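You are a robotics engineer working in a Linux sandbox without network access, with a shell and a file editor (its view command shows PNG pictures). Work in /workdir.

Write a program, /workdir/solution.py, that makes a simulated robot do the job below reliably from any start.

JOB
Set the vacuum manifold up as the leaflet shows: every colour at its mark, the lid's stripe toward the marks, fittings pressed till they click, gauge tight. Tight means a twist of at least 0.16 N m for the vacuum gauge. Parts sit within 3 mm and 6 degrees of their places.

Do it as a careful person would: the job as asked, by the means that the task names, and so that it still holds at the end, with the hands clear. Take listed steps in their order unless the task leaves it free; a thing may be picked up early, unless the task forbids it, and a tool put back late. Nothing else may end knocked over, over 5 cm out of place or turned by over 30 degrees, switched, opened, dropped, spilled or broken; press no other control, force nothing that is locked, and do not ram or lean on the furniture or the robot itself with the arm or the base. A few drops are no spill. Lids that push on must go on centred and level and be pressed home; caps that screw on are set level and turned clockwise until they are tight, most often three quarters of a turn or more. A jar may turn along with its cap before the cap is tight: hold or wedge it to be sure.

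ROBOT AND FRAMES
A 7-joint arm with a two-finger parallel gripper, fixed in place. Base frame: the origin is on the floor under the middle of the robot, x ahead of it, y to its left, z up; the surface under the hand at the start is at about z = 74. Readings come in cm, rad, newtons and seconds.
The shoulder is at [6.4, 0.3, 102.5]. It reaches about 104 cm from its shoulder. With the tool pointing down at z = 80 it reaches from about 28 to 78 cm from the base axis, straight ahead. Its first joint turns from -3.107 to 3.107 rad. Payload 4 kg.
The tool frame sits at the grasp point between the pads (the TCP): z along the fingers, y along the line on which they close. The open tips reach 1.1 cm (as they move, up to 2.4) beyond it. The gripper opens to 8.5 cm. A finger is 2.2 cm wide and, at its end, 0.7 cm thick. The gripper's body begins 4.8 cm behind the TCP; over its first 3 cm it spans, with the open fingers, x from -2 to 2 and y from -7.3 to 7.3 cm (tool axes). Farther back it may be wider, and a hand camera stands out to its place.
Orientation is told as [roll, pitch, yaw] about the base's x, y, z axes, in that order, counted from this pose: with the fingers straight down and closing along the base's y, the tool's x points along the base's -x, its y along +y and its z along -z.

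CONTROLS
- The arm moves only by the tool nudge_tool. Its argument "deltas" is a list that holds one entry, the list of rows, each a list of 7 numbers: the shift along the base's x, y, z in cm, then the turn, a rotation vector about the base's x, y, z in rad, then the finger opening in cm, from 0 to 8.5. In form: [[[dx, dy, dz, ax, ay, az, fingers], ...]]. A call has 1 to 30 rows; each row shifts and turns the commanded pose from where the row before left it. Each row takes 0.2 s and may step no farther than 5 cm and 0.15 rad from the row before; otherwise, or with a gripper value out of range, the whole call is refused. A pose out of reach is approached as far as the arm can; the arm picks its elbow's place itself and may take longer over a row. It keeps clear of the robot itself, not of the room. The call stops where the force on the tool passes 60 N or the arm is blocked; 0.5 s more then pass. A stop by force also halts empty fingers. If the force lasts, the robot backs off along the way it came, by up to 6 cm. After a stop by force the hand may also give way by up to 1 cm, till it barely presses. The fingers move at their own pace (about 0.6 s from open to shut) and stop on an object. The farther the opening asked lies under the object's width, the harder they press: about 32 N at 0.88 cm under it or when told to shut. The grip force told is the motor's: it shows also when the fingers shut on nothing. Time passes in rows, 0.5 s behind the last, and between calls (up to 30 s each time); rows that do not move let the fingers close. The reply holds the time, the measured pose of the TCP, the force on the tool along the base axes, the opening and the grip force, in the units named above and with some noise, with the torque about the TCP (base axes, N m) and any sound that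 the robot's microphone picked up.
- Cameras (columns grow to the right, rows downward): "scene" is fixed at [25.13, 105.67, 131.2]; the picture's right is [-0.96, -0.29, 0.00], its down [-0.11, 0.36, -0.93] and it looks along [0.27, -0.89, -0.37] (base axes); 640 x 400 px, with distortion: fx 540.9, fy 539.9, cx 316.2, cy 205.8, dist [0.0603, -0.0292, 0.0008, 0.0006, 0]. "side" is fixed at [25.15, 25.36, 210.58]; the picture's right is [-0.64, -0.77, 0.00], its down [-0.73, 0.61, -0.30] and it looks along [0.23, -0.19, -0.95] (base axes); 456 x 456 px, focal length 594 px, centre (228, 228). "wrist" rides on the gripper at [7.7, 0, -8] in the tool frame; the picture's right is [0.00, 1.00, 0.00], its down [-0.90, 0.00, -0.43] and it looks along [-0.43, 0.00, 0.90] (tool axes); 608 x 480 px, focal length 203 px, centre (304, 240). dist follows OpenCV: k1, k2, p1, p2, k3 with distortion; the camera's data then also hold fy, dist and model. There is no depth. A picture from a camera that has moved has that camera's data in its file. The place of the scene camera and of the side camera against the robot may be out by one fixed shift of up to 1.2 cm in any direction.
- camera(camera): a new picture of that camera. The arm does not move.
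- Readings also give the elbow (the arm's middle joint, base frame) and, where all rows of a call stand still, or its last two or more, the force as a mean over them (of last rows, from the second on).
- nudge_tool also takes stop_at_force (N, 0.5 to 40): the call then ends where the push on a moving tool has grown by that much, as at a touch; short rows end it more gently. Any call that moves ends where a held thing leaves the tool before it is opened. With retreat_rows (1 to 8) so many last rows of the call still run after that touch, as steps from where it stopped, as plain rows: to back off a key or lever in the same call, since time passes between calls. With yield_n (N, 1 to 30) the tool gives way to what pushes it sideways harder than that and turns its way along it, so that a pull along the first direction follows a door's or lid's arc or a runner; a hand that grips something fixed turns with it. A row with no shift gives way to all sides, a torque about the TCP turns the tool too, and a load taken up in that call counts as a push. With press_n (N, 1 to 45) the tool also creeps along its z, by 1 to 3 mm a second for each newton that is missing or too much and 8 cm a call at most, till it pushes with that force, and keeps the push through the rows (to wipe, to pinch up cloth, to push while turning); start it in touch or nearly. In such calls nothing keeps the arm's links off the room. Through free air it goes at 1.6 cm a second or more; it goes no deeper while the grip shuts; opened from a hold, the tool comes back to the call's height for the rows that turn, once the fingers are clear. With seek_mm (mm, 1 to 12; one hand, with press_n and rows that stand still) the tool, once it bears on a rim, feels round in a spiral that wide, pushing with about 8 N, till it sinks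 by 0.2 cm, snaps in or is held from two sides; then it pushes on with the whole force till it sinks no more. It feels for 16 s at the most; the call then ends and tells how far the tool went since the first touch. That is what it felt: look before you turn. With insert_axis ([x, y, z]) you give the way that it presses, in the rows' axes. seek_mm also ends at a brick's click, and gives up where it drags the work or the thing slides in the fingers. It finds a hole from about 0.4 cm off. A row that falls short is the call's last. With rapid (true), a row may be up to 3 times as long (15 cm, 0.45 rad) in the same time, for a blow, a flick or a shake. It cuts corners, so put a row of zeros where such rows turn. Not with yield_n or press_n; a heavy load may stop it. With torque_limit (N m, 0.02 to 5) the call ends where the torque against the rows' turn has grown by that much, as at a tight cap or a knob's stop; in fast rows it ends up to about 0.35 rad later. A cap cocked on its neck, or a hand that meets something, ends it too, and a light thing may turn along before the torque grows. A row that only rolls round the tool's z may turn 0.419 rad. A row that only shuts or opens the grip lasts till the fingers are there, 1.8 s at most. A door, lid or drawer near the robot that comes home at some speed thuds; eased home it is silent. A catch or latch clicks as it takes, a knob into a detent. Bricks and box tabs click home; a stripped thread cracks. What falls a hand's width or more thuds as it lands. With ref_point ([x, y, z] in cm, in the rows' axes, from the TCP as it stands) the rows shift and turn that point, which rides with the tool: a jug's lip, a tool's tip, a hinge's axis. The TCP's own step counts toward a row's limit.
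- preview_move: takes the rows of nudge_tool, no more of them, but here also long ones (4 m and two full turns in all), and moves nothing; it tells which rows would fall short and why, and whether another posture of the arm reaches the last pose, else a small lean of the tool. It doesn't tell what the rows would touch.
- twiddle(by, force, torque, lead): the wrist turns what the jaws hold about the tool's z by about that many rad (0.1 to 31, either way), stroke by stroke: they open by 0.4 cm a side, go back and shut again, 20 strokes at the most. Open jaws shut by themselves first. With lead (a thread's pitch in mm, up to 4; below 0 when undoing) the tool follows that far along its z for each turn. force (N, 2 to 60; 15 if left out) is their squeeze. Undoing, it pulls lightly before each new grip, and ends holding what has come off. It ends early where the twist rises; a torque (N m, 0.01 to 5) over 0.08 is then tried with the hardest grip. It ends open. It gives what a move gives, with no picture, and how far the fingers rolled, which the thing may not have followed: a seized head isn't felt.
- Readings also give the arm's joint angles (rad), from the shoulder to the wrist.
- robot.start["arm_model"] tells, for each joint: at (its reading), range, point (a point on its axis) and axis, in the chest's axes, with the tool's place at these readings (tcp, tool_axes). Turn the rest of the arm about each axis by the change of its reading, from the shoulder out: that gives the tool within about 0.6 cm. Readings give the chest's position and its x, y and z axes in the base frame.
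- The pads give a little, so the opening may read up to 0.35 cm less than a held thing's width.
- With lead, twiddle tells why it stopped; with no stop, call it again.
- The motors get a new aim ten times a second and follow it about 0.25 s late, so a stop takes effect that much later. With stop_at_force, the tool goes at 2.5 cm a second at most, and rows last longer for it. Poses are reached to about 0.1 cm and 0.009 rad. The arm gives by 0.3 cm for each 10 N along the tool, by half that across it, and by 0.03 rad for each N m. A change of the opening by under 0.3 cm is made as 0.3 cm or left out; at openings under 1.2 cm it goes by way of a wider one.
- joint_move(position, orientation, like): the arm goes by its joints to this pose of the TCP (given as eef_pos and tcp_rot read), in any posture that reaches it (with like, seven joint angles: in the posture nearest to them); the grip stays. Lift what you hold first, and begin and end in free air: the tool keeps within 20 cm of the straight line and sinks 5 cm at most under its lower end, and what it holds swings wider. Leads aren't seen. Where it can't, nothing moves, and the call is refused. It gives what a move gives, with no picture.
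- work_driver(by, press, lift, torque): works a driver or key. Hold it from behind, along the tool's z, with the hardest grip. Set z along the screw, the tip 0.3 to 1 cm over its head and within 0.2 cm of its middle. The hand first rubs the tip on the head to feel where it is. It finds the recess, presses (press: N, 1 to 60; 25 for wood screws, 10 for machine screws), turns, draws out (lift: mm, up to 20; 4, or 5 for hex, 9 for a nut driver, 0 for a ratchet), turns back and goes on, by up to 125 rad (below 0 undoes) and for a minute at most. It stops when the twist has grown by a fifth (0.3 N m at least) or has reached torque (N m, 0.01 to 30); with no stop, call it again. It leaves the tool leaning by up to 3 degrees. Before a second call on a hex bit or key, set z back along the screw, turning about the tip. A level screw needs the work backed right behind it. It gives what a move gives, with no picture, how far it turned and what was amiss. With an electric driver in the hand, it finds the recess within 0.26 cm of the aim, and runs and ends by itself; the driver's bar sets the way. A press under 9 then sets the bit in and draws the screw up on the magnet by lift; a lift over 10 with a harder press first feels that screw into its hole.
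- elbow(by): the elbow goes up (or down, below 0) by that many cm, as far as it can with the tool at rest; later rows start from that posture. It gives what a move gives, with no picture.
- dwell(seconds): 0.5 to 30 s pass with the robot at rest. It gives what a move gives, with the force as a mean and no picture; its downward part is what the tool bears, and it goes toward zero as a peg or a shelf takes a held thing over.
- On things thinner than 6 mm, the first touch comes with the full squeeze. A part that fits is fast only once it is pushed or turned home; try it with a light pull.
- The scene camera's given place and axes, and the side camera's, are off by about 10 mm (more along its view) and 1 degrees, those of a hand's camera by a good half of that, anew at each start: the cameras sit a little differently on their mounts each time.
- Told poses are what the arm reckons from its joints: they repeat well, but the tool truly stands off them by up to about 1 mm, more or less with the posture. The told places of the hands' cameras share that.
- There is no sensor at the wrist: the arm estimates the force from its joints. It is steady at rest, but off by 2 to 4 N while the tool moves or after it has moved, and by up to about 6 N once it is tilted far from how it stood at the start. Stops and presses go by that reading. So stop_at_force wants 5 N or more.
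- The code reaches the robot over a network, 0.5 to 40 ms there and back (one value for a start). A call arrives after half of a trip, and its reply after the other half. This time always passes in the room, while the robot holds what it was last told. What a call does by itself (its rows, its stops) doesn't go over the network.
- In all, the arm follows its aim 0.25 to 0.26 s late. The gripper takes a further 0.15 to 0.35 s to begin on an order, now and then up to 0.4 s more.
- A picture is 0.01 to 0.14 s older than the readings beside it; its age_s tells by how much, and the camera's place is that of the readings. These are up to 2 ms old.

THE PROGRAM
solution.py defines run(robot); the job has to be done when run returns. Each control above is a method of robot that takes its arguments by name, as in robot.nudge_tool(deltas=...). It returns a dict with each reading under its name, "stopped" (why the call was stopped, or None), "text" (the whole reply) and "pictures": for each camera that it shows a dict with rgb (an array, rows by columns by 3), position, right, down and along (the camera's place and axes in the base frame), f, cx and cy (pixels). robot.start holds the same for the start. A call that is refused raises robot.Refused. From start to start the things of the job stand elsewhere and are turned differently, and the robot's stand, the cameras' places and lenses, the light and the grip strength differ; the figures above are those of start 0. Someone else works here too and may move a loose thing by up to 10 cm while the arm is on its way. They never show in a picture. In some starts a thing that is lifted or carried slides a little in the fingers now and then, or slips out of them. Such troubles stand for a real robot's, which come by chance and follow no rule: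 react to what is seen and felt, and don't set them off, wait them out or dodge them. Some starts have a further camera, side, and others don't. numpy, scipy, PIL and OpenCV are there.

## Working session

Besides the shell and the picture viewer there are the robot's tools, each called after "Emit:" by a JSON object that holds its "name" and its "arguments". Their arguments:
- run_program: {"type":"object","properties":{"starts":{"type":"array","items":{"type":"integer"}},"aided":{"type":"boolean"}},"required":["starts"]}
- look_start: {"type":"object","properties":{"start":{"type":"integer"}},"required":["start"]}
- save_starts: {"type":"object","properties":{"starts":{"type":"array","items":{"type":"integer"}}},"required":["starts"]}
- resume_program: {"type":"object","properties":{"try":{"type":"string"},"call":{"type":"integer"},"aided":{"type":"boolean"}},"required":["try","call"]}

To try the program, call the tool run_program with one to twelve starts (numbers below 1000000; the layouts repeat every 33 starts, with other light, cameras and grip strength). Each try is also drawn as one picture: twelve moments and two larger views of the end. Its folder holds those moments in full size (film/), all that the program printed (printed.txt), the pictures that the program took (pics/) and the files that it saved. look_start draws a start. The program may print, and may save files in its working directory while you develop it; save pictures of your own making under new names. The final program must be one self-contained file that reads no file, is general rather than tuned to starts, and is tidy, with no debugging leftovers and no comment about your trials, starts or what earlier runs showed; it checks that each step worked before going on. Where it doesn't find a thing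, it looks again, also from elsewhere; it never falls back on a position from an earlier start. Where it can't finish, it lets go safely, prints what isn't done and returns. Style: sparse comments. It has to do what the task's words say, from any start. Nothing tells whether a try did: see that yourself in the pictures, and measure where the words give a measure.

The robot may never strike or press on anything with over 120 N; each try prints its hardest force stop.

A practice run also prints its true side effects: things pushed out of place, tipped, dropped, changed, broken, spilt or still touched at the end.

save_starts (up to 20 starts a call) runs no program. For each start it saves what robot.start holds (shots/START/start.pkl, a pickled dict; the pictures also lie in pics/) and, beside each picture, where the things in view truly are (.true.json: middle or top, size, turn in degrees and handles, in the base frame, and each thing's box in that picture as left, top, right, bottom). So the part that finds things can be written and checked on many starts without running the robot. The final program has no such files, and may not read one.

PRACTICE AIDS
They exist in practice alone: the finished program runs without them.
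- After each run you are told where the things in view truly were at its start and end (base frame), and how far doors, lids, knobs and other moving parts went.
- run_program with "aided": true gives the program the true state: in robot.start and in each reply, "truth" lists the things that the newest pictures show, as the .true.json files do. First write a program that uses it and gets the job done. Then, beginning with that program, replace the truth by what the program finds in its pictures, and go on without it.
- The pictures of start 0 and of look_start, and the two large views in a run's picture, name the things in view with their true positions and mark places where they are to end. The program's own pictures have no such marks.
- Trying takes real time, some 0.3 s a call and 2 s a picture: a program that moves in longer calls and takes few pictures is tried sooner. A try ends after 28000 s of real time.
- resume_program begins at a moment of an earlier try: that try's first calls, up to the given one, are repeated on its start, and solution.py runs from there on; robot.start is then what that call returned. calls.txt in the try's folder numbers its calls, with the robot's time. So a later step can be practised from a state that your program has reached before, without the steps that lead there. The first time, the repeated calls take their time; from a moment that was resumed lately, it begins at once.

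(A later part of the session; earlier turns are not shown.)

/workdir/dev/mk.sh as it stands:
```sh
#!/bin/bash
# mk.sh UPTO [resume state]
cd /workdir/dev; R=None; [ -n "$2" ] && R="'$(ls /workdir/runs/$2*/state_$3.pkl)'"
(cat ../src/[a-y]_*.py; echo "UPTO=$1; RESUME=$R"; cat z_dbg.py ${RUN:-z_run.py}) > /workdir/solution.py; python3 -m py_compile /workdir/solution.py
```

```bash
cd /workdir/dev; ls ../runs/036_start52/state_*; ./mk.sh 5 036_start52 770; cd ..; cat src/d_models.py
```

```text
../runs/036_start52/state_1043.pkl
../runs/036_start52/state_1163.pkl
../runs/036_start52/state_117.pkl
../runs/036_start52/state_1248.pkl
../runs/036_start52/state_1313.pkl
../runs/036_start52/state_1317.pkl
../runs/036_start52/state_150.pkl
../runs/036_start52/state_183.pkl
../runs/036_start52/state_215.pkl
../runs/036_start52/state_247.pkl
../runs/036_start52/state_281.pkl
../runs/036_start52/state_314.pkl
../runs/036_start52/state_35.pkl
../runs/036_start52/state_370.pkl
../runs/036_start52/state_429.pkl
../runs/036_start52/state_492.pkl
../runs/036_start52/state_567.pkl
../runs/036_start52/state_770.pkl
../runs/036_start52/state_82.pkl
../runs/036_start52/state_985.pkl
# ---------------------------------------------------------------- the things (cm; round parts: origin at the tip, z to the top)

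ORDER = ["red", "yellow", "green", "dark", "blue", "purple"]
COLOURS = [c for c in ORDER if c != "dark"]
PLACES = (np.arange(6) - 2.5) * 3.3
MARK_Y, MARK_Z, RIM_Z, GAUGE_PORT = -4.5, 0.82, 10.2, np.array([16.0, 0.0, 7.1])
LIP, LID_TOP, PORT_TOP, LUER = 0.6, 1.87, 2.67, 0.78
TANK_FLOOR, RACK_TOP, TAB_TOP, TRAY_TOP = 1.35, 2.6, 7.88, 1.05
FACET = PI / 8  # a stopcock's head has sixteen sides
SIGHT_ANGLES = np.linspace(0, PI, 37)


def patch(x, y, z, half_x, half_y, kind, **more):
    return Shape(corners((x - half_x, y - half_y, z), (x + half_x, y + half_y, z)), kind, normal=Z, **more)


def hole(radius, x, y, z, on):
    return Shape(ring(radius, z, x, y), "darker", normal=Z, on=on)


def grid(x0, x1, y0, y1):
    return np.array([(x, y) for x in np.arange(x0, x1 + 0.01, 0.5) for y in np.arange(y0, y1 + 0.01, 0.5)])


def border(x0, x1, y0, y1):
    return np.r_[grid(x0, x0, y0, y1), grid(x1, x1, y0, y1), grid(x0, x1, y0, y0), grid(x0, x1, y1, y1)]


def samples(colour, *drums, ends=()):
    """Points on and beside drums (kind, z0, z1, radius), x toward the eye, with the surface that is wanted (+) or not wanted (-) there.
    Each has a weight for every angle between the axis and the eye."""
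    rows = [(kind, sign, point, face) for kind, sign, radius, z, face in ends for point in ring(radius, z, n=6)]
    for kind, z0, z1, r in drums:
        for z in np.linspace(z0 + 0.2, z1 - 0.2, 3 if r > 0.3 else 1):
            own = 1.0 if kind == colour else 0.6
            for side in (-1, 1) if kind != "any" else ():
                rows += [(kind, own, (0.8 * r, side * 0.6 * r, z), 0), (kind, -own * 0.7, (0, side * (r + 0.3), z), 0)]
            rows += [(colour, -1.0, (r, 0, z), 0)] * (kind != colour)
    rows += [(colour, -1.0, (0, 0, z), 0) for z in (drums[0][1] - 0.5, drums[-1][2] + 0.5)]
    kinds, signs, points, faces = (np.array(column) for column in zip(*rows))
    sin, cos = np.sin(SIGHT_ANGLES), np.cos(SIGHT_ANGLES)
    weights = np.c_[np.hypot(sin, 0.1), ramp(cos, 0.1, 0.5), ramp(-cos, 0.1, 0.5)][:, faces] * np.abs(signs)
    x, y, z = np.moveaxis(points + np.arange(0.15, 8, 0.1)[:, None, None, None] * np.c_[sin, 0 * sin, cos][:, None], -1, 0)
    for _, z0, z1, r in drums:
        weights *= ~((z > z0) & (z < z1) & (np.hypot(x, y) < 0.97 * r)).any(0)
    return [(kind, signs[kinds == kind] > 0, points[kinds == kind], weights[:, kinds == kind]) for kind in np.unique(kinds)]


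MARKS = [patch(x, MARK_Y, MARK_Z, 1.04, 0.74, c) for x, c in zip(PLACES, ORDER)]
BAR_HOLES = (np.arange(5) - 2) * 4.2
BARS = [(0.0, 1.2, 2.27), (8.0, 1.55, 4.45), (16.0, 1.55, 3.95)]
HOLDERS = [(-8.5, 6.0, 1.27, 2.25, 0.27), (-8.2, -3.0, 2.06, 2.46, 0.5)]


class Grip:
    """A way to take a thing: the tool's pose in the thing's frame, the width between the pads, how deep they reach, and a cost."""

    def __init__(self, end, along, closing, width, contact, cost, rough=False, by_rim=False):
        self.pose = Pose(end - finger_tip(width) * along, np.c_[np.cross(closing, along), closing, along])
        self.width, self.contact, self.cost, self.rough, self.by_rim = width, contact, cost, rough, by_rim


def round_grips(thing, lows, high, frame=Pose()):
    """Grips whose pads touch a round thing's sides from the height `low` upward."""
    up = (thing.pose * frame).R[2]
    standing = abs(up[2]) > 0.9
    rolls = [(a, 0) for a in range(0, 360, 15)] if standing else [(np.degrees(heading(up)) + a, abs(a) / 30) for a in (0, -15, 15, -30, 30)]
    grips = []
    for (roll, roll_cost), slant, (rank, low) in product(rolls, deg([0.01, 8, 16, 25, 35, 45, 53, 60, 68, 78, 89]), enumerate(lows)):
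        out, sin, cos = level(deg(roll)), np.sin(slant), np.cos(slant)
        along, across = -cos * Z - sin * out, sin * Z - cos * out
        if along @ up > -0.35:
            continue
        best = max(0.8, (1.1 + min(high - low, 1.5) / 2 * sin) * cos)
        for depth in [best] + [d for d in (thing.radius - 0.13, thing.radius - 0.26) if d < best and not standing]:
            corner = low + min(depth * sin / cos, (2.2 - depth * cos) / sin)
            touch = min(corner + depth * cos / sin, high) - low
            cost = roll_cost + 0.15 * rank + 2 * max(0, 0.5 - depth) + max(0, 1 - touch) + slant + 0.5 * max(0, 0.6 + along @ up)
            for side in (1, -1) if touch > 0.72 else ():
                end = corner * Z - depth * out - 1.1 * across
                closing = frame.R @ np.cross(along, across) * side
                grips.append(Grip(frame(end), frame.R @ along, closing, thing.width, touch if standing else depth, cost + 0.5 * sin * (side < 0)))
    ledges = thing.ledges()

    def clear(grip):
        x, y, z = grip.pose.inv()(ledges).T
        return not np.any((abs(x) < 1.12) & (abs(y) > grip.width / 2 + 0.05) & (z < finger_tip(grip.width) + 0.02))

    return [grip for grip in grips if clear(grip)]


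def rough_grips(thing):
    """Grips from above that straddle a lying thing in any direction; it may turn as the fingers shut."""
    body, grips, bearing = thing.body, [], heading(thing.pose.R[:, 2])
    core = thing.pose(np.outer(np.linspace(0, thing.length, 21), Z))
    long = thing.length > 2 * thing.radius + 3
    anchors = core[[10, 6, 14, 17]] if long else [thing.pose(Z * (thing.length / 2 + 0.25))]
    for spin, (rank, anchor), aside in product(deg(np.arange(0, 360, 7.5)), enumerate(anchors), (0, -0.45, 0.45, -0.85, 0.85)):
        point = anchor + aside * level(bearing + spin)
        for frame in (Pose(point, R) for R in leanings(point, bearing + spin)):
            (x, y, _), (core_x, _, core_z) = frame.inv()(body).T, frame.inv()(core).T
            within = abs(core_x) < 1.0
            if not within.any() or long and not (within.all() or abs(np.sin(spin)) < 0.45 and aside == 0) or rank and within.all():
                continue
            lo, hi = y[abs(x) < 1.25].min(), y[abs(x) < 1.25].max()
            lowest = body[:, 2].min() + 0.1 + np.abs(frame.R[2, :2]) @ (1.1, (hi - lo) / 2 + 0.9)
            for depth in (thing.radius - 0.13, 0.35):
                end = frame((0, (lo + hi) / 2, core_z[within].max() + min(depth, 0.8)))
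                end[2] = max(end[2], lowest)
                if frame.inv()(end)[2] < core_z[within].max():
                    continue
                cost = 2.5 + abs(np.sin(2 * spin)) + abs(aside) + 2 * between(frame.R[:, 2], -Z) + 0.2 * rank + 2 * max(0, 0.5 - depth)
                grips.append(Grip(thing.pose.inv()(end), *(frame.R.T @ thing.pose.R)[[2, 1]], hi - lo, 0.8, cost, rough=True))
    return grips


def flat_grips(normal, width, top, points, own=()):
    """Grips on two flat faces, with the pads' ends a little below the points."""
    grips = []
    for point, lean, side in product(points, deg(np.arange(-63, 64, 7)), (1, -1)):
        along = turn(normal * lean) @ -Z
        end = np.array(point) + along * (1.1 - 1.1 * abs(np.sin(lean))) / np.cos(lean)
        grips.append(Grip(end, along, normal * side, width, top - point[2] + 1.1, abs(lean) + 0.15 * abs(point[0]) + 0.2 * (point[2] - points[0][2])))
    return [grip for grip in grips if not own or Obstacles(own, -99).hand_gap(grip.pose, width + 1) > 0.3]


class Thing:
    """Something on the table: its picture model, its solid body, and how it can rest."""

    length, radius, pivot, keys = 0.0, 0.0, (0, 0, 0), ()
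    colour, spin, least, sure, pitches, facing = None, 1e-4, 0.33, 0.2, (90, 0, -20, 20), 180
    slope = 0.0  # of the axis, when it lies on a level floor

    def __init__(self, name):
        self.name, self.pose, self.merit, self.seat, self.done = name, None, 0.0, None, False
        self.last = None  # where it was before it went missing

    def rides_on(self, other):
        return self is other or self.done and self.seat.parent.rides_on(other)

    def stays(self, pose):
        return bool(self.pose) and np.linalg.norm(pose(self.pivot) - self.centre) < 1

    def plumb(self, pose):
        """The nearest pose in which the thing stands upright."""
        return Pose(pose(self.pivot), align(pose.R[:, 2], Z) @ pose.R) * Pose(-np.array(self.pivot))

    def laid(self, pose, floor):
        """The nearest pose in which a round thing lies on a level floor."""
        axis = unit(level(heading(pose.R[:, 2])) + self.slope * Z)
        middle = np.r_[pose(self.pivot)[:2], floor + self.radius + 3 * self.slope]
        return Pose(middle, align(pose.R[:, 2], axis) @ pose.R) * Pose(-np.array(self.pivot))

    def solids(self, pose):
        return [Rod(pose, 0, 0.8, 0.2), Rod(pose, 0.8, self.length, self.radius)]

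    def opaque(self, pose):
        return self.solids(pose)

    @lru_cache(None)
    def hull(self):
        return np.concatenate([skin(shape.points, 1.0) for shape in self.model if shape.normal is None])

    def ledges(self):
        """Points that stand out from the grip zone and must stay out from between the pads."""
        return np.zeros((0, 3))

    def grips(self):
        """Ways to take a round thing across its axis, with the hand toward its top."""
        return round_grips(self, self.lows, self.high)

    def top_grips(self):
        return [grip for grip in self.grips() if grip.pose.R[2, 2] < -0.999]

    def spare_grips(self):
        """Further ways to take it, good enough to lay it elsewhere."""
        lows = [self.length - self.high + 0.2] + list(np.arange(self.length - self.high + 1, self.length - 2.5, 1.2))
        over = Pose((0, 0, self.length), DOWN)
        rough = rough_grips(self) if abs(self.pose.R[2, 2]) < 0.8 else []
        return round_grips(self, lows, self.length - 0.9, over) + self.grips() + [grip for grip in rough if grip.width < OPEN - 0.3]

    @property
    def body(self):
        return self.pose(self.hull())

    @property
    def centre(self):
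        return self.pose(self.pivot)

    @property
    def upright(self):
        return self.pose.R[2, 2] > 0.93


class Stopcock(Thing):
    length, radius, pivot, spin = 3.2, 0.61, (0, 0, 1.55), 0.3
    width, lows, high = 1.15, (2.32,), 3.2
    least, sure, pitches = 0.45, 0.35, (90, -90, 0, -30, 30, 62)
    slots = [(BARS[0][0], y, 1.5) for y in BAR_HOLES]
    head = [Shape(ring(0.575, 3.18), "lighter", normal=Z), hole(0.23, 0, 0, 3.18, on=0)]

    def __init__(self, colour):
        super().__init__(colour + " stopcock")
        self.colour, self.keys = colour, [(colour, self.pivot)]
        self.model = [drum("pale", 0, 0.8, 0.2), drum(colour, 0.8, 2.25, 0.6), drum("pale", 2.25, 3.18, 0.575),
                      Shape(corners((0.5, -0.12, 0.87), (1.19, 0.12, 2.27)), colour), hole(0.23, 0, 0, 3.18, on=2)]
        self.samples = samples(colour, ("pale", 0.2, 0.8, 0.2), (colour, 0.8, 2.25, 0.6), ("pale", 2.25, 3.2, 0.57),
                               ends=[("pale", 0.25, 0.42, 3.2, 1), ("pale", -0.15, 0.03, 3.2, 1)])

    def solids(self, pose):
        return super().solids(pose) + [Box(pose, (0, -0.1, 0.9), (1.2, 0.1, 2.25))]

    def ledges(self):
        return lattice([0.8, 1.17], [0], [0.95, 1.4, 1.85, 2.25]).reshape(-1, 3)


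class Column(Thing):
    length, radius, pivot, least = 7.0, 0.76, (0, 0, 4.5), 0.42
    slope, pitches = 0.037, (90, 72, 0, -20, 20)
    width, lows, high = 1.5, (3.4, 4.2, 2.6, 4.9, 1.8), 6.8
    slots = [(BARS[1][0], y, 1.4) for y in BAR_HOLES]

    def __init__(self, colour):
        super().__init__(colour + " column")
        self.colour, self.keys = colour, [(colour, (0, 0, 5.6))]
        tip = Shape(np.r_[ring(0.09, 0.02), ring(0.18, 0.18), ring(0.19, 0.8)], "pale")
        self.model = [tip, drum("pale", 0.8, 1.24, 0.32, 0.73), drum("pale", 1.24, 4.46, 0.74), drum(colour, 4.46, 6.6, 0.755), drum(colour, 6.8, 7.0, 0.95),
                      Shape(ring(0.77, 7.0), "lighter", normal=Z, on=4)]
        self.samples = samples(colour, ("pale", 0.2, 0.8, 0.2), ("pale", 1.2, 3.2, 0.74), ("any", 3.2, 4.4, 0.74), (colour, 4.5, 6.9, 0.75),
                               ends=[(colour, 0.5, 0.8, 7.0, 1)])

    def solids(self, pose):
        return super().solids(pose) + [Rod(pose, 6.75, 7.0, 0.95)]

    def ledges(self):
        return ring(0.95, 6.8)

    def top_grips(self):
        ways = [(turn(level(a) * lean) @ -Z, level(a), abs(lean)) for lean in deg([0, 10, -10, 20, -20]) for a in deg(np.arange(0, 360, 15))]
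        return [Grip(6.9 * Z + 1.5 * along, along, closing, 1.9, 1.5, 6 * lean, by_rim=True) for along, closing, lean in ways]

    def grips(self):
        return self.top_grips() if self.upright else super().grips()


class Tube(Thing):
    length, radius, pivot, least = 7.6, 0.78, (0, 0, 5.5), 0.28
    width, lows, high = 1.56, (5.7, 6.45, 4.7), 7.6
    slots = [(BARS[2][0], y, 1.4) for y in BAR_HOLES]

    def __init__(self, colour):
        super().__init__(colour + " tube")
        self.colour, self.keys = colour, [(colour, (0, 0, 6.2))]
        self.model = [drum("any", 0.3, 5.08, 0.77, weight=0.3), drum(colour, 5.08, 7.37, 0.78), drum("any", 7.37, 7.6, 0.77, weight=0.5)]
        self.samples = samples(colour, ("any", 2.5, 4.7, 0.77), (colour, 5.08, 7.37, 0.78))

    def solids(self, pose):
        return [Rod(pose, 0, self.length, self.radius)]


class Plug(Thing):
    length, radius, pivot, colour, least = 2.4, 0.6, (0, 0, 1.6), "dark", 0.45
    width, lows, high = 1.2, (1.35, 1.6), 2.4
    slots = [(*HOLDERS[0][:2], 1.45)]
    keys, pitches, samples = [("dark", pivot)], Stopcock.pitches, samples("dark", ("dark", 0.2, 0.8, 0.2), ("dark", 0.8, 2.4, 0.6))
    model = [drum("dark", 0, 0.8, 0.2), drum("dark", 0.8, 2.4, 0.6)]


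class Gauge(Thing):
    length, radius, pivot, least = 3.9, 2.05, (0, 0, 2.85), 0.42
    width, lows, high = 4.15, (2.0, 2.6), 3.9
    slots = [(*HOLDERS[1][:2], 1.3)]
    keys, pitches = [("pale", (0, 0, 3.9)), ("brass", (0, 0, 0.9)), ("dark", pivot)], (90, -90, -65, -40, 0, 42)
    model = [drum("dark", 1.8, 3.9, 2.02), Shape(ring(1.84, 3.9), "lighter", normal=Z, on=0), drum("brass", 0, 1.8, 0.39, 0.5, weight=0.7)]
    samples = samples("dark", ("dark", 1.8, 3.9, 2.02), ends=[("pale", 2, 1.3, 3.9, 1), ("pale", -1.5, 2.2, 3.8, 1), ("dark", 1, 1.5, 1.8, 2), ("brass", 1, 0.2, 0.3, 2)])

    def solids(self, pose):
        return [Rod(pose, 0, 1.8, 0.45), Rod(pose, 1.8, self.length, self.radius)]


class Rack(Thing):
    pivot, spin, least = (0, 0, 1.5), 0.2, 0.25
    model = [Shape(corners((-10.48, -2.22, 0), (10.48, 2.22, RACK_TOP)), "dark", weight=0.5),
             Shape(corners((-0.27, -1.16, RACK_TOP), (0.27, 1.16, TAB_TOP)), "darker", on=0, weight=0.5)] + [hole(0.87, x, 0, RACK_TOP, on=0) for x in PLACES]
    probes = [("dark", 3.3, 0.5, grid(-10, 10, -1.5, 1.5)), ("dark", 3.3, 0.7, np.c_[PLACES, np.zeros(6)]), ("dark", 3.3, -1, border(-12.5, 12.5, -4.5, 4.5)),
              ("pale", 3.3, -1, grid(-10, 10, -1.5, 1.5)), ("table", 3.3, -1, grid(-10, 10, -1.5, 1.5))]
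    floor = 0.7

    def solids(self, pose):
        return [Box(pose, (-10.52, -2.25, 0), (10.52, 2.25, RACK_TOP)), Box(pose, (-0.3, -1.16, 0), (0.3, 1.16, TAB_TOP))]

    def grips(self):
        return flat_grips(X, 0.65, TAB_TOP, [(0, 0, TAB_TOP - depth) for depth in (1.5, 0.55)])

    def spare_grips(self):
        return self.grips() + flat_grips(Y, 4.5, RACK_TOP, [(x, 0, 1.55) for x in (-8, -5.5, -3, 3, 5.5, 8)], self.solids(Pose())[1:])


class Lid(Thing):
    pivot, spin, least, sure = (0, 0, LID_TOP), 0.1, 0.5, 0.33
    model = [patch(0, 0, LID_TOP, 11.1, 2.88, "pale"), patch(0, -2.195, LID_TOP, 9.88, 0.275, "orange", on=0)] + [hole(0.22, x, 0, PORT_TOP, on=0) for x in PLACES]
    probes = [("orange", 2.9, 2, grid(-9.5, 9.5, -2.2, -2.2)), ("pale", 2.9, 1, grid(-10.5, 10.5, -1, 2)), ("pale", 2.9, -1, border(-12.5, 12.5, -4.5, 4.5))]
    floor = TRAY_TOP

    def hull(self):
        return skin(corners((-11.2, -2.9, 0), (11.2, 2.9, PORT_TOP)), 1.0)

    def solids(self, pose):
        return [Box(pose, (-11.2, -2.9, 0), (11.2, 2.9, LID_TOP))] + [Rod(pose * Pose((x, 0, 0)), 0, PORT_TOP, 0.6) for x in PLACES]

    def dressed(self, riders):
        """The picture model of the stripe, the open ports and the parts that sit on the lid."""
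        poses = {t: self.pose.inv() * t.pose for t in riders}
        model = [Shape(s.points, s.kind, Z) for s in self.model[1:] if all(np.hypot(*(s.centre - pose.p)[:2]) > 1 for pose in poses.values())]
        for thing, pose in poses.items():
            model += [Shape(pose(s.points), s.kind, s.normal, None if s.on is None else s.on + len(model) - 1, 0.4) for s in thing.model[1:]]
        return model

    def grips(self):
        return flat_grips(Y, 5.8, LID_TOP, [(x, 0, 1.85) for x in (0, -2.5, 2.5, -5, 5)])

    spare_grips = grips


class PartsTray(Thing):
    model = [Shape(corners((-4.95, -11.5, 0), (20, 11.5, 1.0)), "darker")] + [patch(x, 0, z, w, 10.56, "lighter", on=0) for x, w, z in BARS]
    model += [hole(r, x, y, z, on=0) for (x, w, z), r in zip(BARS, (0.23, 0.8)) for y in BAR_HOLES]
    probes = [("pale", z, 0.7, grid(x - 1, x + 1, -10, 10)) for x, w, z in BARS]
    probes += [("grey", 1, 0.4, grid(x - 1, x + 1, -10, 10)) for x in (-3, 4, 12)] + [("table", 0.5, 1, border(-6.5, 21.5, -13, 13))]
    floor = 0.0

    def solids(self, pose):
        return [Box(pose, (-5, -11.5, 0), (20, 11.5, TRAY_TOP - GIVE))] + self.opaque(pose)

    def opaque(self, pose):
        return [Box(pose, (x - w, -10.6, 0), (x + w, 10.6, z)) for x, w, z in BARS]


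class LidTray(Thing):
    model = [Shape(corners((-13.52, -12.52, 0), (13.52, 12.52, 1.0)), "darker")]
    model += [s for x, y, w, z, r in HOLDERS for s in (patch(x, y, z, w, w, "lighter", on=0), hole(r, x, y, z, on=0))]
    probes = [("grey", 1, 1, border(-12.5, 12.5, -11.5, 11.5)), ("table", 0.5, 1, border(-15, 15, -14, 14)),
              ("table", 0.5, -3, grid(-13, 13, -12, 12))]
    probes += [("pale", z, 0.2, grid(x - w + 0.3, x + w - 0.3, y - w + 0.3, y + w - 0.3)) for x, y, w, z, r in HOLDERS]
    floor = 0.0

    def solids(self, pose):
        return [Box(pose, (-13.55, -12.55, 0), (13.55, 12.55, TRAY_TOP - GIVE))] + self.opaque(pose)

    def opaque(self, pose):
        return [Box(pose, (x - w, y - w, 0), (x + w, y + w, z)) for x, y, w, z, r in HOLDERS]


class Leaflet(Thing):
    model, floor, facing = None, 0.0, 45
    probes = [("pale", 0.5, 1, grid(0.5, 8, -20, 20)), ("table", 0, 1, grid(-3, -0.5, -22, 22)), ("table", 0, -1, grid(0.5, 8, -20, 20)),
              ("table", 0, 0.3, np.r_[grid(0, 1.5, -25, -22), grid(0, 1.5, 22, 25)])]

    def solids(self, pose):
        return [Box(pose * Pose(R=turn(Y * deg(22))), (-0.5, -23, -1), (14, 23, 32))]


class Tank(Thing):
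    model = [patch(3.185, -0.325, 0.8, 15.385, 5.385, "lighter", weight=0.2), patch(16.0, 0, 5.9, 1.95, 1.95, "dark"), hole(0.44, *GAUGE_PORT, on=1)]
    model += [Shape(mark.points, mark.kind, Z, on=0) for mark in MARKS]
    plate = (-12.5, -5.9, 0), (18.6, 5.2, MARK_Z)

    def solids(self, pose):
        walls = [Box(pose, (-11.2, s * 2.4, 0), (11.2, s * 2.9, RIM_Z)) for s in (-1, 1)]
        walls += [Box(pose, (s * 10.7, -2.9, 0), (s * 11.2, 2.9, RIM_Z)) for s in (-1, 1)]
        return walls + self.opaque(pose) + [Box(pose, (11.2, -2, 0), (18, 5, 5.9)), Box(pose, *self.plate)]

    def opaque(self, pose):
        return [Box(pose, (14, -2, 0), (18, 2, 5.9)), Box(pose, (15.1, -0.9, 0), (16.9, 0.9, 7.1))]

    def flats(self, kind):
        """The mark of a colour, or else the whole base plate."""
        return [Box(self.pose, mark.points.min(0), mark.points.max(0)) for mark in MARKS if mark.kind == kind] or [Box(self.pose, *self.plate)]
```

```bash
cd /workdir; cat src/g_job.py
```

```text
# ---------------------------------------------------------------- the job

HOME = Pose((50, 0, 103), aimed(0, 0.25, 0))
TRIES = 6
PRESSES = (15, 24, 30, 36, 44)
FORK = 0.6  # the fingers' opening for pushing


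class Setback(Exception):
    """A step went wrong and has to be begun again."""


class Hand:
    """Looking, taking and carrying."""

    def __init__(self, robot):
        self.robot, self.arm, self.lens, self.scene = robot, Arm(robot), Lens(), Scene()
        self.held, self.hold, self.grip, self.width, self.lifted, self.slid = None, None, None, 0.0, 0.0, None
        self.troubles = (Setback, robot.Refused, ValueError)
        self.rounds, self.doubted, self.idle, self.failed = 0, np.zeros(3), np.zeros(3), []

    def look(self):
        view = View(self.robot.camera(camera="wrist")["pictures"]["wrist"], self.arm.opening, self.lens)
        self.lens.offsets.append(view.tool.twist_to(self.arm.pose))
        view.tool = view.tool.moved(np.median(self.lens.offsets, 0))
        return view

    def clearance(self, *openings, thing=None, hold=None):
        """A function that tells how far the hand, and a thing held in it, keep from everything else."""
        obstacles = self.scene.obstacles(thing)
        load = hold(thing.hull()) if hold else None
        return lambda pose: min([obstacles.hand_gap(pose, o) for o in openings] + ([obstacles.gap(pose(load))] if hold else []))

    def move(self, *poses, **options):
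        if not self.arm.move(*poses, **options):
            raise Setback(self.arm.stopped)

    def set_fingers(self, opening):
        """Opens or closes the empty fingers, after rising till they have room for it."""
        arm = self.arm
        if abs(opening - arm.opening) > 0.15:
            gap = self.clearance(*np.linspace(arm.opening, opening, 4))
            self.rise(arm.aim.p[2] + next((h for h in range(12) if gap(arm.aim + h * Z) > 0.7), 12))
            arm.stay(1, grip=opening)

    def go(self, goal, easy=False):
        """Moves to a pose by a clear way, if there is one."""
        gap = self.clearance(self.arm.opening, thing=self.held, hold=self.hold)
        if reachable(goal) and gap(goal) > 0.9:
            for way, q in plans(self.arm.q, self.arm.aim, goal, gap):
                if not easy or abs(q[4]) < 1.5 and abs(q[2]) < 0.9:
                    self.move(*way)
                    return True
        return False

    def rise(self, height=100.0):
        for shift in (Z * (height - self.arm.aim.p[2]), Z * 0.6 * (height - self.arm.aim.p[2]) - 5 * X, 4 * Z, Z):
            if self.arm.aim.p[2] < height and track(self.arm.q, [self.arm.aim + shift]) is not None:
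                self.move(self.arm.aim + shift)

    def rest(self):
        """Takes up the posture from which the table is reached best."""
        self.rise()
        high = HOME + 4 * Z
        self.go(Pose(high.p, self.arm.aim.R)) or self.go(high)
        q = postures(high, np.zeros(1))[0]
        if not self.arm.jump(high, q[np.abs(q[:, 4]).argmin()]):
            raise Setback("no way to the rest pose")
        self.arm.stay(2, grip=OPEN)

    def lookouts(self, points, eyes, costs):
        """Clear tool poses that show the points from one of the camera places `eyes`, the cheapest first."""
        outward = heading(points.mean(0) - SHOULDER)
        turns = np.array([self.arm.aim.R] + [aimed(outward + deg(spin), deg(lean), outward) for lean in (0, 15, 30, 45) for spin in range(-150, 151, 30)])
        rays = np.einsum("rji,epj->erpi", turns @ self.lens.mount.R, points[None] - eyes[:, None])
        u, v = np.moveaxis(rays[..., :2] / np.maximum(rays[..., 2:], 0.1), -1, 0)
        hidden = (np.abs(u) > 1.3) | (v < -1.05) | (v > 0.12)
        for solid in self.held.opaque(self.hold) if self.held else ():
            hidden |= solid.hides(self.lens.mount(rays), self.lens.mount.p)
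        places = eyes[:, None] - turns @ self.lens.mount.p
        reach = np.linalg.norm(places - HAND * turns[:, :, 2] - SHOULDER, axis=2)
        cost = np.add.outer(costs, [0.25 * np.linalg.norm(rotvec(R @ self.arm.aim.R.T)) + 0.4 * (1 + R[2, 2]) for R in turns])
        cost += 4 * hidden.mean(2) + 0.3 * np.hypot(u.mean(2), v.mean(2) + 0.35) + 99 * (np.abs(reach - 49) > 22)
        gap = self.clearance(self.width, thing=self.held, hold=self.hold) if self.held else self.clearance(OPEN, 5.0, 1.0)
        poses = (Pose(places[e, r], turns[r]) for e, r in zip(*np.unravel_index(np.argsort(cost, None)[:400], cost.shape)) if cost[e, r] < 90)
        return (pose for pose in poses if gap(pose) > 1.0)

    def peer(self, points, eyes, costs):
        """Takes a picture of the points from the cheapest camera place that can be reached, or else from farther off."""
        if not self.held:
            self.set_fingers(OPEN)
        middle = points.mean(0)
        for stretch in (1, 1.1, 1.5):
            if any(self.go(pose, easy=not self.held) for pose in islice(self.lookouts(points, middle + (eyes - middle) * stretch, costs), 12)):
                return self.look()
            if not self.held:
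                self.rest()
        raise Setback("no place to look from")

    def look_at(self, thing, others=()):
        """A close picture of a thing, from another side than the other views."""
        points = thing.pose(thing.hull())
        points = points[::len(points) // 24 + 1]
        standing = bool(thing.keys) and thing.upright
        winged = thing in self.scene.stopcocks and thing.seat.holds(thing, thing.pose)
        distance, tilt = (9.5, 22) if winged else (12.5, 32 if standing else 18) if thing.keys else (19, 22)
        blockers = [b for b in self.scene.blockers(thing) if b.distance(thing.centre) < 14]
        eyes, costs = [], []
        for slope, azimuth in product((10, 20, 30, 42), range(0, 360, 30)):
            ray = level(deg(azimuth)) * np.sin(deg(slope)) + Z * np.cos(deg(slope))
            hidden = np.any([b.hides(points, thing.centre + ray * distance) for b in blockers] + [np.zeros(len(points))], 0).mean()
            apart = min([np.linalg.norm(np.cross(ray, unit(v.eye.p - thing.centre))) for v in others], default=1)
            behind = winged * (1 - np.cos(deg(azimuth) - thing.pose.yaw))
            for stretch in (1, 1.25, 1.6):
                eyes.append(thing.centre + ray * distance * stretch)
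                costs.append(3 * hidden + abs(slope - tilt) / 40 + 1.5 * (stretch - 1) + 4 * max(0, 0.6 - apart) + behind)
        return self.peer(points, np.array(eyes), np.array(costs))

    def look_down(self, point, height, size):
        """A picture of a square of the table, from about above it."""
        shifts = lattice([-8, -4, 0], [-3, 0, 3], [0, 3, 7]).reshape(-1, 3)
        return self.peer(point + corners((-size, -size, 0), (size, size, 0)), point + height * Z + shifts, np.linalg.norm(shifts, axis=1) / 6)

    def area(self, centre=None, size=0):
        if centre is not None:
            return centre[0] - size, centre[0] + size, centre[1] - size, centre[1] + size
        x, y, _ = self.scene.tank.pose.p
        return x - 32, x + 30, y - 62, y + 62

    def scan(self):
        """Pictures of the whole working area; each round takes them from other places."""
        x, y, _ = self.scene.tank.pose.p + 5 * level(2.4 * self.rounds) * (self.rounds > 0)
        self.rounds += 1
        return [self.look_down(np.array((x + dx, y + dy, TABLE)), 29, 12) for dx, dy in ((-6, 40), (-4, 19), (-12, 0), (-4, -22), (0, -44))]

    def scan_tray(self):
        tray = self.scene.parts_tray.pose
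        side = 1 if self.rounds % 2 else -1
        spots = [(-4, 6 * side), (4, -6 * side), (4, 6 * side), (12, 7 * side), (12, -5 * side)] + [(20, 6), (20, -6), (9, 14), (9, -14)] * (self.rounds > 1)
        return [self.look_down(tray((x, y, 1)), 19.5, 7) for x, y in spots] if tray else []

    def look_closer(self, poses):
        """A picture of the tank from the first of the poses that can be reached, in a list."""
        if not any(self.go(drawn_in(pose)) for pose in poses):
            return []
        view = self.look()
        seen = find_tank([view])
        if seen and np.linalg.norm(seen.p - self.scene.tank.pose.p) > 3.5:
            raise Setback("the tank has been moved")
        return [view]

    def learn_lens(self, views, strict):
        self.scene.tank.pose, agreed = calibrate(self.lens, self.scene.tank.pose, views)
        if strict and not agreed:
            raise Setback("the views of the tank disagree")

    def survey(self, strict):
        """Finds the tank, learns how the camera sits, and looks for all things."""
        scene, near = self.scene, self.look_first()
        marks = scene.tank.pose((0, MARK_Y, MARK_Z))
        self.find_table(near)
        for spin, lean, toward, back in ((110, 5, 0, (7, 0, 14.5)), (60, 30, 90, (4, 0, 16.5)), (-60, 30, -90, (4, 0, 16.5)), (-120, 10, 0, (7, 0, 14.5))):
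            R = aimed(deg(spin), deg(lean), deg(toward))
            near += self.look_closer(Pose(marks - R @ back + rise * Z, R) for rise in (0, 3, 6))
        self.learn_lens(near, strict)
        views = near + self.scan()
        self.find_table(views)
        scene.search([t for t in scene.things[2:] if not t.keys or t in scene.tubes], views, self.area())
        R = aimed(0, deg(5), 0)
        low = self.look_closer(Pose(marks - R @ (8, 0, height), R) for height in range(5, 14))
        self.learn_lens(near + low, strict)
        views += low
        scene.search([t for t in scene.things[2:] if not t.keys and not t.pose], views, self.area(), keen=0.08)
        views += self.scan_tray()
        scene.search(scene.things[2:], views, self.area(), keen=0.08)

    def find_table(self, views):
        """Finds the table top, and the leaflet that stands behind the tank."""
        scene = self.scene
        x, y, _ = scene.tank.pose.p
        scene.ground = Ground(views)
        scene.search([scene.leaflet], views, (x + 7, x + 25, y - 30, y + 30))

    def look_first(self):
        """Pictures from the rest pose or beside it, till they show the tank."""
        View(self.robot.start["pictures"]["wrist"], self.arm.opening, self.lens)
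        self.rest()
        views = []
        for shift in ((0, 0, 0), (4, -14, -2), (4, 14, -2), (-6, 0, 3)):
            if self.go(HOME + shift):
                views.append(self.look())
                self.scene.tank.pose = find_tank(views)
                if self.scene.tank.pose:
                    return views
        raise Setback("the tank is not to be seen")

    def confirm(self, thing, views):
        """Fits a thing and its neighbours to new views; looks round it for those that are not where they were."""
        scene, centre = self.scene, thing.centre
        lost = []
        for other in sorted((t for t in scene.things[2:] if t.pose and (t is thing or not t.done)), key=lambda t: bool(t.keys)):
            if other is thing or other.keys and np.linalg.norm(other.centre - centre) < 8 or not other.keys and other.solids(other.pose)[0].distance(centre) < 6:
                result = scene.refit(other, views, (8, 5, 3, 2, 1.5))
                if other is thing and merit(result) < thing.least + 0.15:
                    result = max(result, scene.refit(thing, views, (16, 12, 8, 5, 3, 2, 1.5)), key=merit)
                log("  refit", other.name, "%.2f %d" % (result.score, result.count), result.pose(other.pivot) - other.centre)  #DBG
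                placed = other is thing and result.count > 40 and (
                    result.edges > 0.33 and thing.seat.holds(thing, result.pose) or thing.keys and result.edges > 0.45 and scene.slotted(thing, result.pose))
                if placed or merit(result) > other.least + 0.08 and (other is thing or result.count > 120):
                    other.pose, other.merit = result.pose, merit(result)
                elif other is thing or result.count > 200 and merit(result) < other.least - 0.1:
                    lost.append(other)
        unknown = [t for t in scene.things[2:] if t.keys and (not t.pose or t in lost or thing in lost and t.colour == thing.colour and not t.done
                                                              and np.linalg.norm(t.centre - centre) < 8)]
        wanted = [t for t in lost if not t.keys] + unknown
        missing = scene.search(wanted, views, self.area(centre, 12)) if wanted else []
        log("  searched", [t.name for t in wanted], "missing", [t.name for t in missing]) if wanted else 0  #DBG
        if thing in missing:
            thing.last, thing.pose = thing.pose, None
        return bool(thing.pose) and np.linalg.norm(thing.centre - centre) < 2

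    def hunt(self, thing):
        """Looks for a missing thing round where it was, then on the whole table, then in the tray."""
        scene, views = self.scene, []
        if thing.last:
            spot = np.r_[thing.last(thing.pivot)[:2], max(TABLE, thing.last.p[2] - 3)]
            views = [self.look_down(spot + 7 * level(self.rounds + k * 2 * PI / 3), 20, 7) for k in range(3)]
            scene.search([t for t in scene.things[2:] if not t.pose], views, self.area(spot, 14), keen=0.1)
        for scan in (self.scan, self.scan_tray)[:1 + bool(thing.keys)]:
            if not thing.pose:
                views += scan()
                self.follow_tank(views)
                scene.search([t for t in scene.things[2:] if not t.pose or not t.done], views, self.area(), keen=0.07 if scan == self.scan else 0.14)

    def find(self, thing):
        """Makes sure where a thing is now. Gives the close views that show it."""
        for _ in range(4):
            if not thing.pose:
                self.hunt(thing)
            if thing.pose:
                views = [self.look_at(thing)]
                views.append(self.look_at(thing, views))
                if self.confirm(thing, views):
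                    return views
        raise Setback("not found")

    def follow_tank(self, views):
        """Sees whether the tank has been moved, and if so takes its new place. Tells whether the views show it."""
        scene = self.scene
        result = fit_flat(MARKS, scene.tank.pose, views, reaches=(8, 5, 3, 2), blockers=scene.blockers(scene.tank, self.held) + self.load())
        pose = result.pose if merit(result) > 0.35 else find_tank(views)
        log("  tank %.2f" % merit(result), pose and pose.p - scene.tank.pose.p)  #DBG
        if pose and np.abs(pose.twist_to(scene.tank.pose) * (1, 1, 1, 0, 0, 10)).max() > 0.4:
            scene.place(scene.tank, pose + (TABLE - pose.p[2]) * Z)
        return bool(pose)

    def load(self):
        return self.held.opaque(self.arm.pose * self.hold) if self.held else []

    def check_tank(self):
        """Looks at the marks, to be sure where the tank stands."""
        tank = self.scene.tank
        for height in (19, 27, 33):
            eyes = lattice([-6, 0, 6], [-8, -11, -14], [height, height + 3]).reshape(-1, 3)
            if self.follow_tank([self.peer(tank.pose([mark.centre for mark in MARKS]), tank.pose(eyes), np.abs(eyes[:, 1]) / 20)]):
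                return
        raise Setback("the tank is not to be seen")

    def takes(self, thing, grips, without=()):
        """The grips that are clear and in reach, each with its opening, the best first."""
        obstacles, out = self.scene.obstacles(thing, *without), []
        for grip in grips:
            tool = thing.pose * grip.pose
            if 26 < np.linalg.norm(wrist(tool)) < 72.0:
                options = []
                for slack in (0.35, 0.7, 1.1, 1.8):
                    opening = min(grip.width + slack, OPEN)
                    gap = min(obstacles.hand_gap(tool, opening, 0.8), obstacles.hand_gap(tool, grip.width, 0.8) if slack < 0.4 else 1)
                    if gap < 0.18 or min(obstacles.hand_gap(tool + h * Z, opening, 0.2) for h in (0.7, 1.5, 2.5, 3.5)) < 0.18:
                        break
                    options.append((grip.cost + 3 * max(0, 0.32 - gap) + 1.2 * max(0, 0.9 - slack) + 0.1 * abs(slack - 1.1), opening))
                if options:
                    out.append((*min(options), grip))
        return [(grip, opening) for _, opening, grip in sorted(out, key=lambda o: o[0])]

    def puts(self, thing, grip, width, target, least=0.1):
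        """The tool poses that set a gripped thing at the target and can let go there, the best first."""
        obstacles, out = self.scene.obstacles(thing), []
        for pose in target.poses:
            tool = pose * grip
            q = [postures(end, np.zeros(1))[0] for end in (tool, tool + target.above * Z)]
            if len(q[0]) and len(q[1]) and tool.R[2, 2] < 0.05:
                gaps = [min(obstacles.hand_gap(tool + h * Z, width, 1.0), obstacles.hand_gap(tool + h * Z, width + 0.4, 1.0) + 0.15) for h in {0, target.spare}]
                ease = min(room(q[0]).max(), room(q[1]).max(), 0.5)
                if max(gaps) > least and ease > 0.1:
                    out.append((-5 * min(*gaps, 0.6) - 2 * ease + 0.3 * (1 - tool.R[:2, 2] @ unit(tool.p - SHOULDER)[:2]), tool))
        return [tool for _, tool in sorted(out, key=lambda o: o[0])]

    def lift_height(self, thing, tool, gap):
        return next((h for h in np.arange(3.0, 14) if gap(tool + h * Z) > 0.9), 14.0)

    def shunned(self, tool, more=()):
        """Whether a tool pose is much like one that has been tried in vain."""
        return any(np.linalg.norm(tool.p - other.p) < 0.6 and np.linalg.norm(rotvec(tool.R @ other.R.T)) < 0.1 for other in [*self.failed, *more])

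    def choose(self, thing, grips, target, tries=24):
        """A grip, its opening and the way to it, such that the thing can then be carried to the target."""
        seen = []
        for grip, opening in self.takes(thing, grips):
            tool = thing.pose * grip.pose
            ends = not self.shunned(tool, seen) and reachable(tool) and self.puts(thing, grip.pose, grip.width, target)
            if not ends:
                continue
            seen.append(tool)
            if len(seen) > tries:
                break
            laden = self.clearance(grip.width, thing=thing, hold=grip.pose.inv())
            lifted = tool + self.lift_height(thing, tool, laden) * Z
            for way, q in plans(self.arm.q, self.arm.aim, tool + 3.5 * Z, self.clearance(opening), [tool, lifted]):
                for end in ends[:8]:
                    if any(plans(q, lifted, end + target.above * Z, laden, [end])):
                        log("  grip", "cost %.2f" % grip.cost, "open %.2f" % opening, "lean %.0f" % np.degrees(between(tool.R[:, 2], -Z)), grip.pose.p, "axis", grip.pose.R[2], "tried", len(seen))  #DBG
                        return grip, opening, way
        return None

    def reach(self, thing, views, grip, opening, way):
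        """Sets the open fingers round a thing, after a last look at it."""
        arm, before = self.arm, thing.pose
        self.set_fingers(opening)
        self.move(*way)
        arm.stay(2)
        view = self.look()
        alone, result = (self.scene.refit(thing, v) for v in ([view], views + [view, view]))
        aside = np.linalg.norm(np.cross(alone.pose(thing.pivot) - thing.centre, unit(thing.centre - view.eye.p)))
        log("  last look %.2f %d aside %.2f, all %.2f" % (alone.edges, alone.count, aside, result.score), result.pose(thing.pivot) - thing.centre)  #DBG
        if alone.count < 30 or alone.edges > (0.22 if thing.keys else 0.6 * thing.least) and aside < 0.6:
            thing.pose = thing.plumb(result.pose) if before.R[2, 2] > 0.9999 and result.pose.R[2, 2] > 0.99 else result.pose
        elif np.linalg.norm(self.doubted - thing.centre) > 0.4:
            self.doubted = thing.centre
            raise Setback("it has been moved")
        change = align(before.R[:, 2], thing.pose.R[:, 2]) if thing.keys else thing.pose.R @ before.R.T
        tool = Pose(thing.centre, change) * Pose(-before(thing.pivot)) * before * grip.pose
        tool += max(0, 0.25 - self.scene.obstacles(thing).hand_gap(tool, grip.width, 0.5)) * Z
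        self.failed.append(before * grip.pose)
        self.move(arm.exact(tool + 3 * Z), step=1.2)
        if self.scene.obstacles().hand_gap(tool + 1.2 * Z, opening) > 0.3:
            self.move(arm.exact(tool + 1.2 * Z), step=1.2)
        arm.move(arm.exact(tool), step=0.3, stop_at_force=9)
        log("  at grip", arm.pose.p - tool.p, arm.force, arm.stopped)  #DBG
        if arm.pose.p[2] > tool.p[2] + 0.25:
            raise Setback("the fingers met something")

    def take(self, thing, views, grip, opening, way):
        self.reach(thing, views, grip, opening, way)
        self.shut(thing, grip)
        self.lift()

    def shut(self, thing, grip):
        """Closes the fingers on a thing, which thereby lines up with the pads."""
        arm = self.arm
        arm.clicked = False
        arm.stay(1, grip=0)
        log("  shut %.2f of %.2f" % (arm.opening, grip.width), arm.reply["gripper_force"], arm.force, arm.stopped)  #DBG
        if arm.opening < 0.2 or abs(arm.opening - grip.width + 0.1) > 0.4 and not grip.rough:
            raise Setback("the grip is not right")
        self.failed.pop()
        self.held, self.grip, self.width = thing, grip, arm.opening + 0.1 if grip.rough else grip.width
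        self.hold = hold = arm.pose.inv() * thing.pose
        if grip.rough:
            return
        pinch = hold.inv()((0, 0, finger_tip(grip.width) - 0.7))
        if thing.keys:
            pinch, change = Z * pinch[2], align(hold.R[:, 2], hold.R[:, 2] * (1, 0, 1))
        else:
            k = np.abs(hold.R[1]).argmax()
            pinch[k], change = 0, align(hold.R[:, k], Y * np.sign(hold.R[1, k]))
        self.hold = Pose(hold(pinch) * (1, 0, 1), change) * Pose(-hold(pinch)) * hold

    def holding(self):
        return bool(self.held) and self.arm.opening > max(0.15, 0.15 if self.grip.rough else self.width - 0.5)

    def check_grip(self):
        if not self.holding():
            raise Setback("it has slipped out")

    def check_hold(self, view):
        """Refines where the held thing sits in the fingers; it may have slid."""
        self.check_grip()
        thing, own = self.held, copy(view)
        own.tool = Pose()
        pinch, hold = Z * (finger_tip(self.width) - 0.7), self.hold
        sight = unit((pinch - self.lens.mount.p) * (1, 0, 1))
        axes = np.c_[np.cross(Y, sight), Y, sight]

        def place(x):
            return Pose(pinch + axes @ x[:3], turn(x[3:6])) * Pose(-pinch) * hold * flat((0, 0, 0), x[6])

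        spin = thing.spin if thing.keys else 1e-4
        rock = 0.04 if self.grip.by_rim else 0.012
        firm = fit(thing.model, place, [0.08, 0.1, 0.03, rock, rock, 0.01, spin], [own], (5, 3, 2, 1.5), swell=0.6)
        slid = fit(thing.model, place, [0.4, 0.1, 0.12 if thing.keys else 0.25, rock + 0.01, 0.12, 0.02, spin], [own], (14, 9, 6, 4, 2.5, 1.5), swell=0.6)
        log("  hold firm %.2f %d" % (firm.score, firm.count), firm.x, "slid %.2f" % slid.score, slid.x)  #DBG
        self.hold = (slid if slid.score > 1.15 * firm.score + 0.03 + 0.2 * abs(slid.x[2] * bool(thing.keys)) else firm).pose

    def lift(self):
        """Lifts the held thing clear, and sees that it still sits well in the fingers."""
        arm, before = self.arm, self.hold
        self.lifted = self.lift_height(self.held, arm.aim, self.clearance(self.width, thing=self.held, hold=self.hold))
        self.idle = arm.force
        self.move(arm.aim + 1 * Z, step=0.4, stop_at_force=9)
        self.move(arm.aim + (self.lifted - 1) * Z, step=2)
        if self.grip.rough:
            self.width = arm.opening + 0.1
            return self.check_grip()
        self.check_hold(self.look())
        pinch = Z * (finger_tip(self.width) - 0.7)
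        slide = np.linalg.norm(self.hold(before.inv()(pinch)) - pinch)
        if slide > max(0.3, self.grip.contact - 0.7) and self.slid is not self.held:
            self.slid = self.held
            raise Setback("it slides in the fingers")

    def carry(self, target):
        """Brings the held thing over the target."""
        arm, thing = self.arm, self.held
        gap = self.clearance(self.width, thing=thing, hold=self.hold)
        for end in self.puts(thing, self.hold.inv(), self.width, target, -0.2):
            for way, _ in plans(arm.q, arm.aim, end + target.above * Z, gap, [end]):
                self.move(*way, step=3, swing=0.12)
                return end
        raise Setback("no way to carry it")

    def let_go(self):
        """Opens the fingers as far as there is room, and draws them back."""
        arm, thing = self.arm, self.held
        thing.pose, self.held, self.hold = arm.pose * self.hold, None, None
        others = self.scene.obstacles(thing)
        opening = max([self.width + 0.3] + [o for o in self.width + np.array([0.5, 0.7, 1.0, 1.4]) if o <= OPEN and others.hand_gap(arm.pose, o) > 0.3])
        arm.stay(1, grip=opening)
        arm.stay(2)
        gap = self.clearance(opening)
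        steps = [[arm.aim + d * h for h in np.arange(0.7, 12, 0.7)] for d in (Z, -arm.aim.R[:, 2], unit(Z - arm.aim.R[:, 2]))]
        steps = [s[:next((k for k in range(3, len(s)) if gap(s[k]) > 1.3), len(s)) + 1] for s in steps]
        way = max(steps, key=lambda s: min(gap(pose) for pose in s) - 9 * (track(arm.q, s[-1:]) is None))
        self.move(way[1], step=0.5)
        self.move(way[-1], step=1.5)
        arm.aim = arm.pose
```

Emit:
{"name": "resume_program", "arguments": {"try": "036_start52", "call": 770}}

```text
start 52: the program ran to its end; ended at 1390 s after 48 calls; force stops 0; side effects: none; picture: runs/037_start52/film.png
truly, at the start (base frame, cm): manifold tank middle [71.3, -13.9, 79.1], turned -91.0 degrees; collection rack middle [75.7, -46.2, 79.0], turned 76.0 degrees; manifold lid middle [64.7, -46.0, 76.4], turned -96.0 degrees; red collection tube middle [71.7, 19.7, 79.2], turned -90.0 degrees; yellow collection tube middle [71.7, 7.1, 79.2], turned -90.0 degrees; green collection tube middle [71.7, 15.5, 79.2], turned -90.0 degrees; blue collection tube middle [71.7, 23.9, 79.2], turned -90.0 degrees; purple collection tube middle [71.7, 11.3, 79.2], turned -90.0 degrees; red stopcock middle [51.9, 26.0, 75.6], turned 156.0 degrees; red filter column middle [52.2, 11.5, 75.9], turned -23.0 degrees; yellow stopcock middle [67.3, 19.3, 75.6], turned -127.0 degrees; yellow filter column middle [58.9, 15.7, 75.9], turned 11.0 degrees; green stopcock middle [48.8, 23.5, 74.6], turned 38.0 degrees; green filter column middle [59.9, 23.1, 75.9], turned 171.0 degrees; blanking plug middle [49.4, -20.7, 74.6], turned 141.0 degrees; blue stopcock middle [45.8, 17.6, 74.5], turned -179.0 degrees
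truly, at the end (base frame, cm): manifold tank middle [71.3, -13.9, 79.1], turned -91.0 degrees; collection rack middle [71.8, -10.7, 79.3], turned 89.0 degrees; manifold lid middle [71.6, -10.7, 84.9], turned -91.0 degrees; red collection tube middle [72.0, -2.5, 79.5], turned 134.0 degrees; yellow collection tube middle [71.9, -5.7, 79.5], turned 119.0 degrees; green collection tube middle [71.8, -9.1, 79.5], turned -1.0 degrees; blue collection tube middle [71.8, -15.7, 79.5], turned 104.0 degrees; purple collection tube middle [71.6, -19.0, 79.5], turned -46.0 degrees; red stopcock middle [71.4, -2.5, 87.1], turned -91.0 degrees; red filter column middle [52.2, 11.4, 75.9], turned -23.0 degrees; yellow stopcock middle [71.3, -5.8, 87.1], turned -92.0 degrees; yellow filter column middle [58.9, 15.7, 75.9], turned 11.0 degrees; green stopcock middle [71.3, -9.1, 87.1], turned -93.0 degrees; green filter column middle [59.9, 23.1, 75.9], turned 171.0 degrees; blanking plug middle [71.5, -12.4, 86.7], turned 130.0 degrees; blue stopcock middle [71.2, -15.7, 87.1], turned -91.0 degrees
Not done: purple stopcock, red column, yellow column, green column, blue column, purple column
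```

```bash
cd /workdir; cat runs/037_start52/log.txt | cut -c1-260; ls runs/037_start52 runs/037_start52/pics | head -50
```

```text
 770     0 purple stopcock trouble 0.2
 774  1322   look 0
 776  1324   look 1
 776  1324   sunk 0.89 [63.96 15.34 75.39]
 776  1324   grip cost 0.00 open 2.25 lean 0 [-0.   0.   5.8] axis [-0.  0. -1.] tried 1
 779  1332   look 2
 781  1336   on bar [-0.01  0.04 -0.23] [0.9 2.5 1.8] stopped in row 10: the force on the tool changed by as much as was asked; the commanded pose now lies on the row's line, as far along as the tool got
 782  1337   shut 0.00 of 1.15 30.3 [0.  2.3 2.3] None
 782  1337   SETBACK the grip is not right
 784  1339 purple stopcock trouble 2.4
 791  1352   look 3
 793  1353   look 4
 793  1353   sunk 0.84 [63.98 15.38 75.4 ]
 793  1353   grip cost 0.00 open 2.25 lean 0 [0.  0.  5.8] axis [ 0.  0. -1.] tried 1
 796  1358   look 5
 798  1362   on bar [-0.03  0.02 -0.25] [1.4 2.7 1.4] stopped in row 13: the force on the tool changed by as much as was asked; the commanded pose now lies on the row's line, as far along as the tool got
 799  1364   shut 0.00 of 1.15 31.2 [0.  2.5 1.6] None
 799  1364   SETBACK the grip is not right
 801  1366 purple stopcock trouble 4.6
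 804  1369   look 6
 806  1370   look 7
 806  1370   sunk 0.81 [63.96 15.34 75.39]
 806  1370   grip cost 0.00 open 2.25 lean 0 [ 0.  -0.   5.8] axis [ 0.  0. -1.] tried 1
 809  1372   look 8
 811  1376   on bar [ 0.02 -0.04 -0.25] [0.1 2.4 2. ] stopped in row 10: the force on the tool changed by as much as was asked; the commanded pose now lies on the row's line, as far along as the tool got
 812  1378   shut 0.00 of 1.15 30.7 [1.  2.2 3.4] None
 812  1378   SETBACK the grip is not right
 814  1380 MARK purple stopcock False real 1105
 818  1390 MARK end real 1111
runs/037_start52:
calls.txt
film
film.png
log.txt
pics
printed.txt
replies.txt
solution.py
state_814.pkl
state_818.pkl
views.pkl

runs/037_start52/pics:
822_wrist.json
822_wrist.png
824_wrist.json
824_wrist.png
827_wrist.json
827_wrist.png
839_wrist.json
839_wrist.png
841_wrist.json
841_wrist.png
844_wrist.json
844_wrist.png
852_wrist.json
852_wrist.png
854_wrist.json
854_wrist.png
857_wrist.json
857_wrist.png
```

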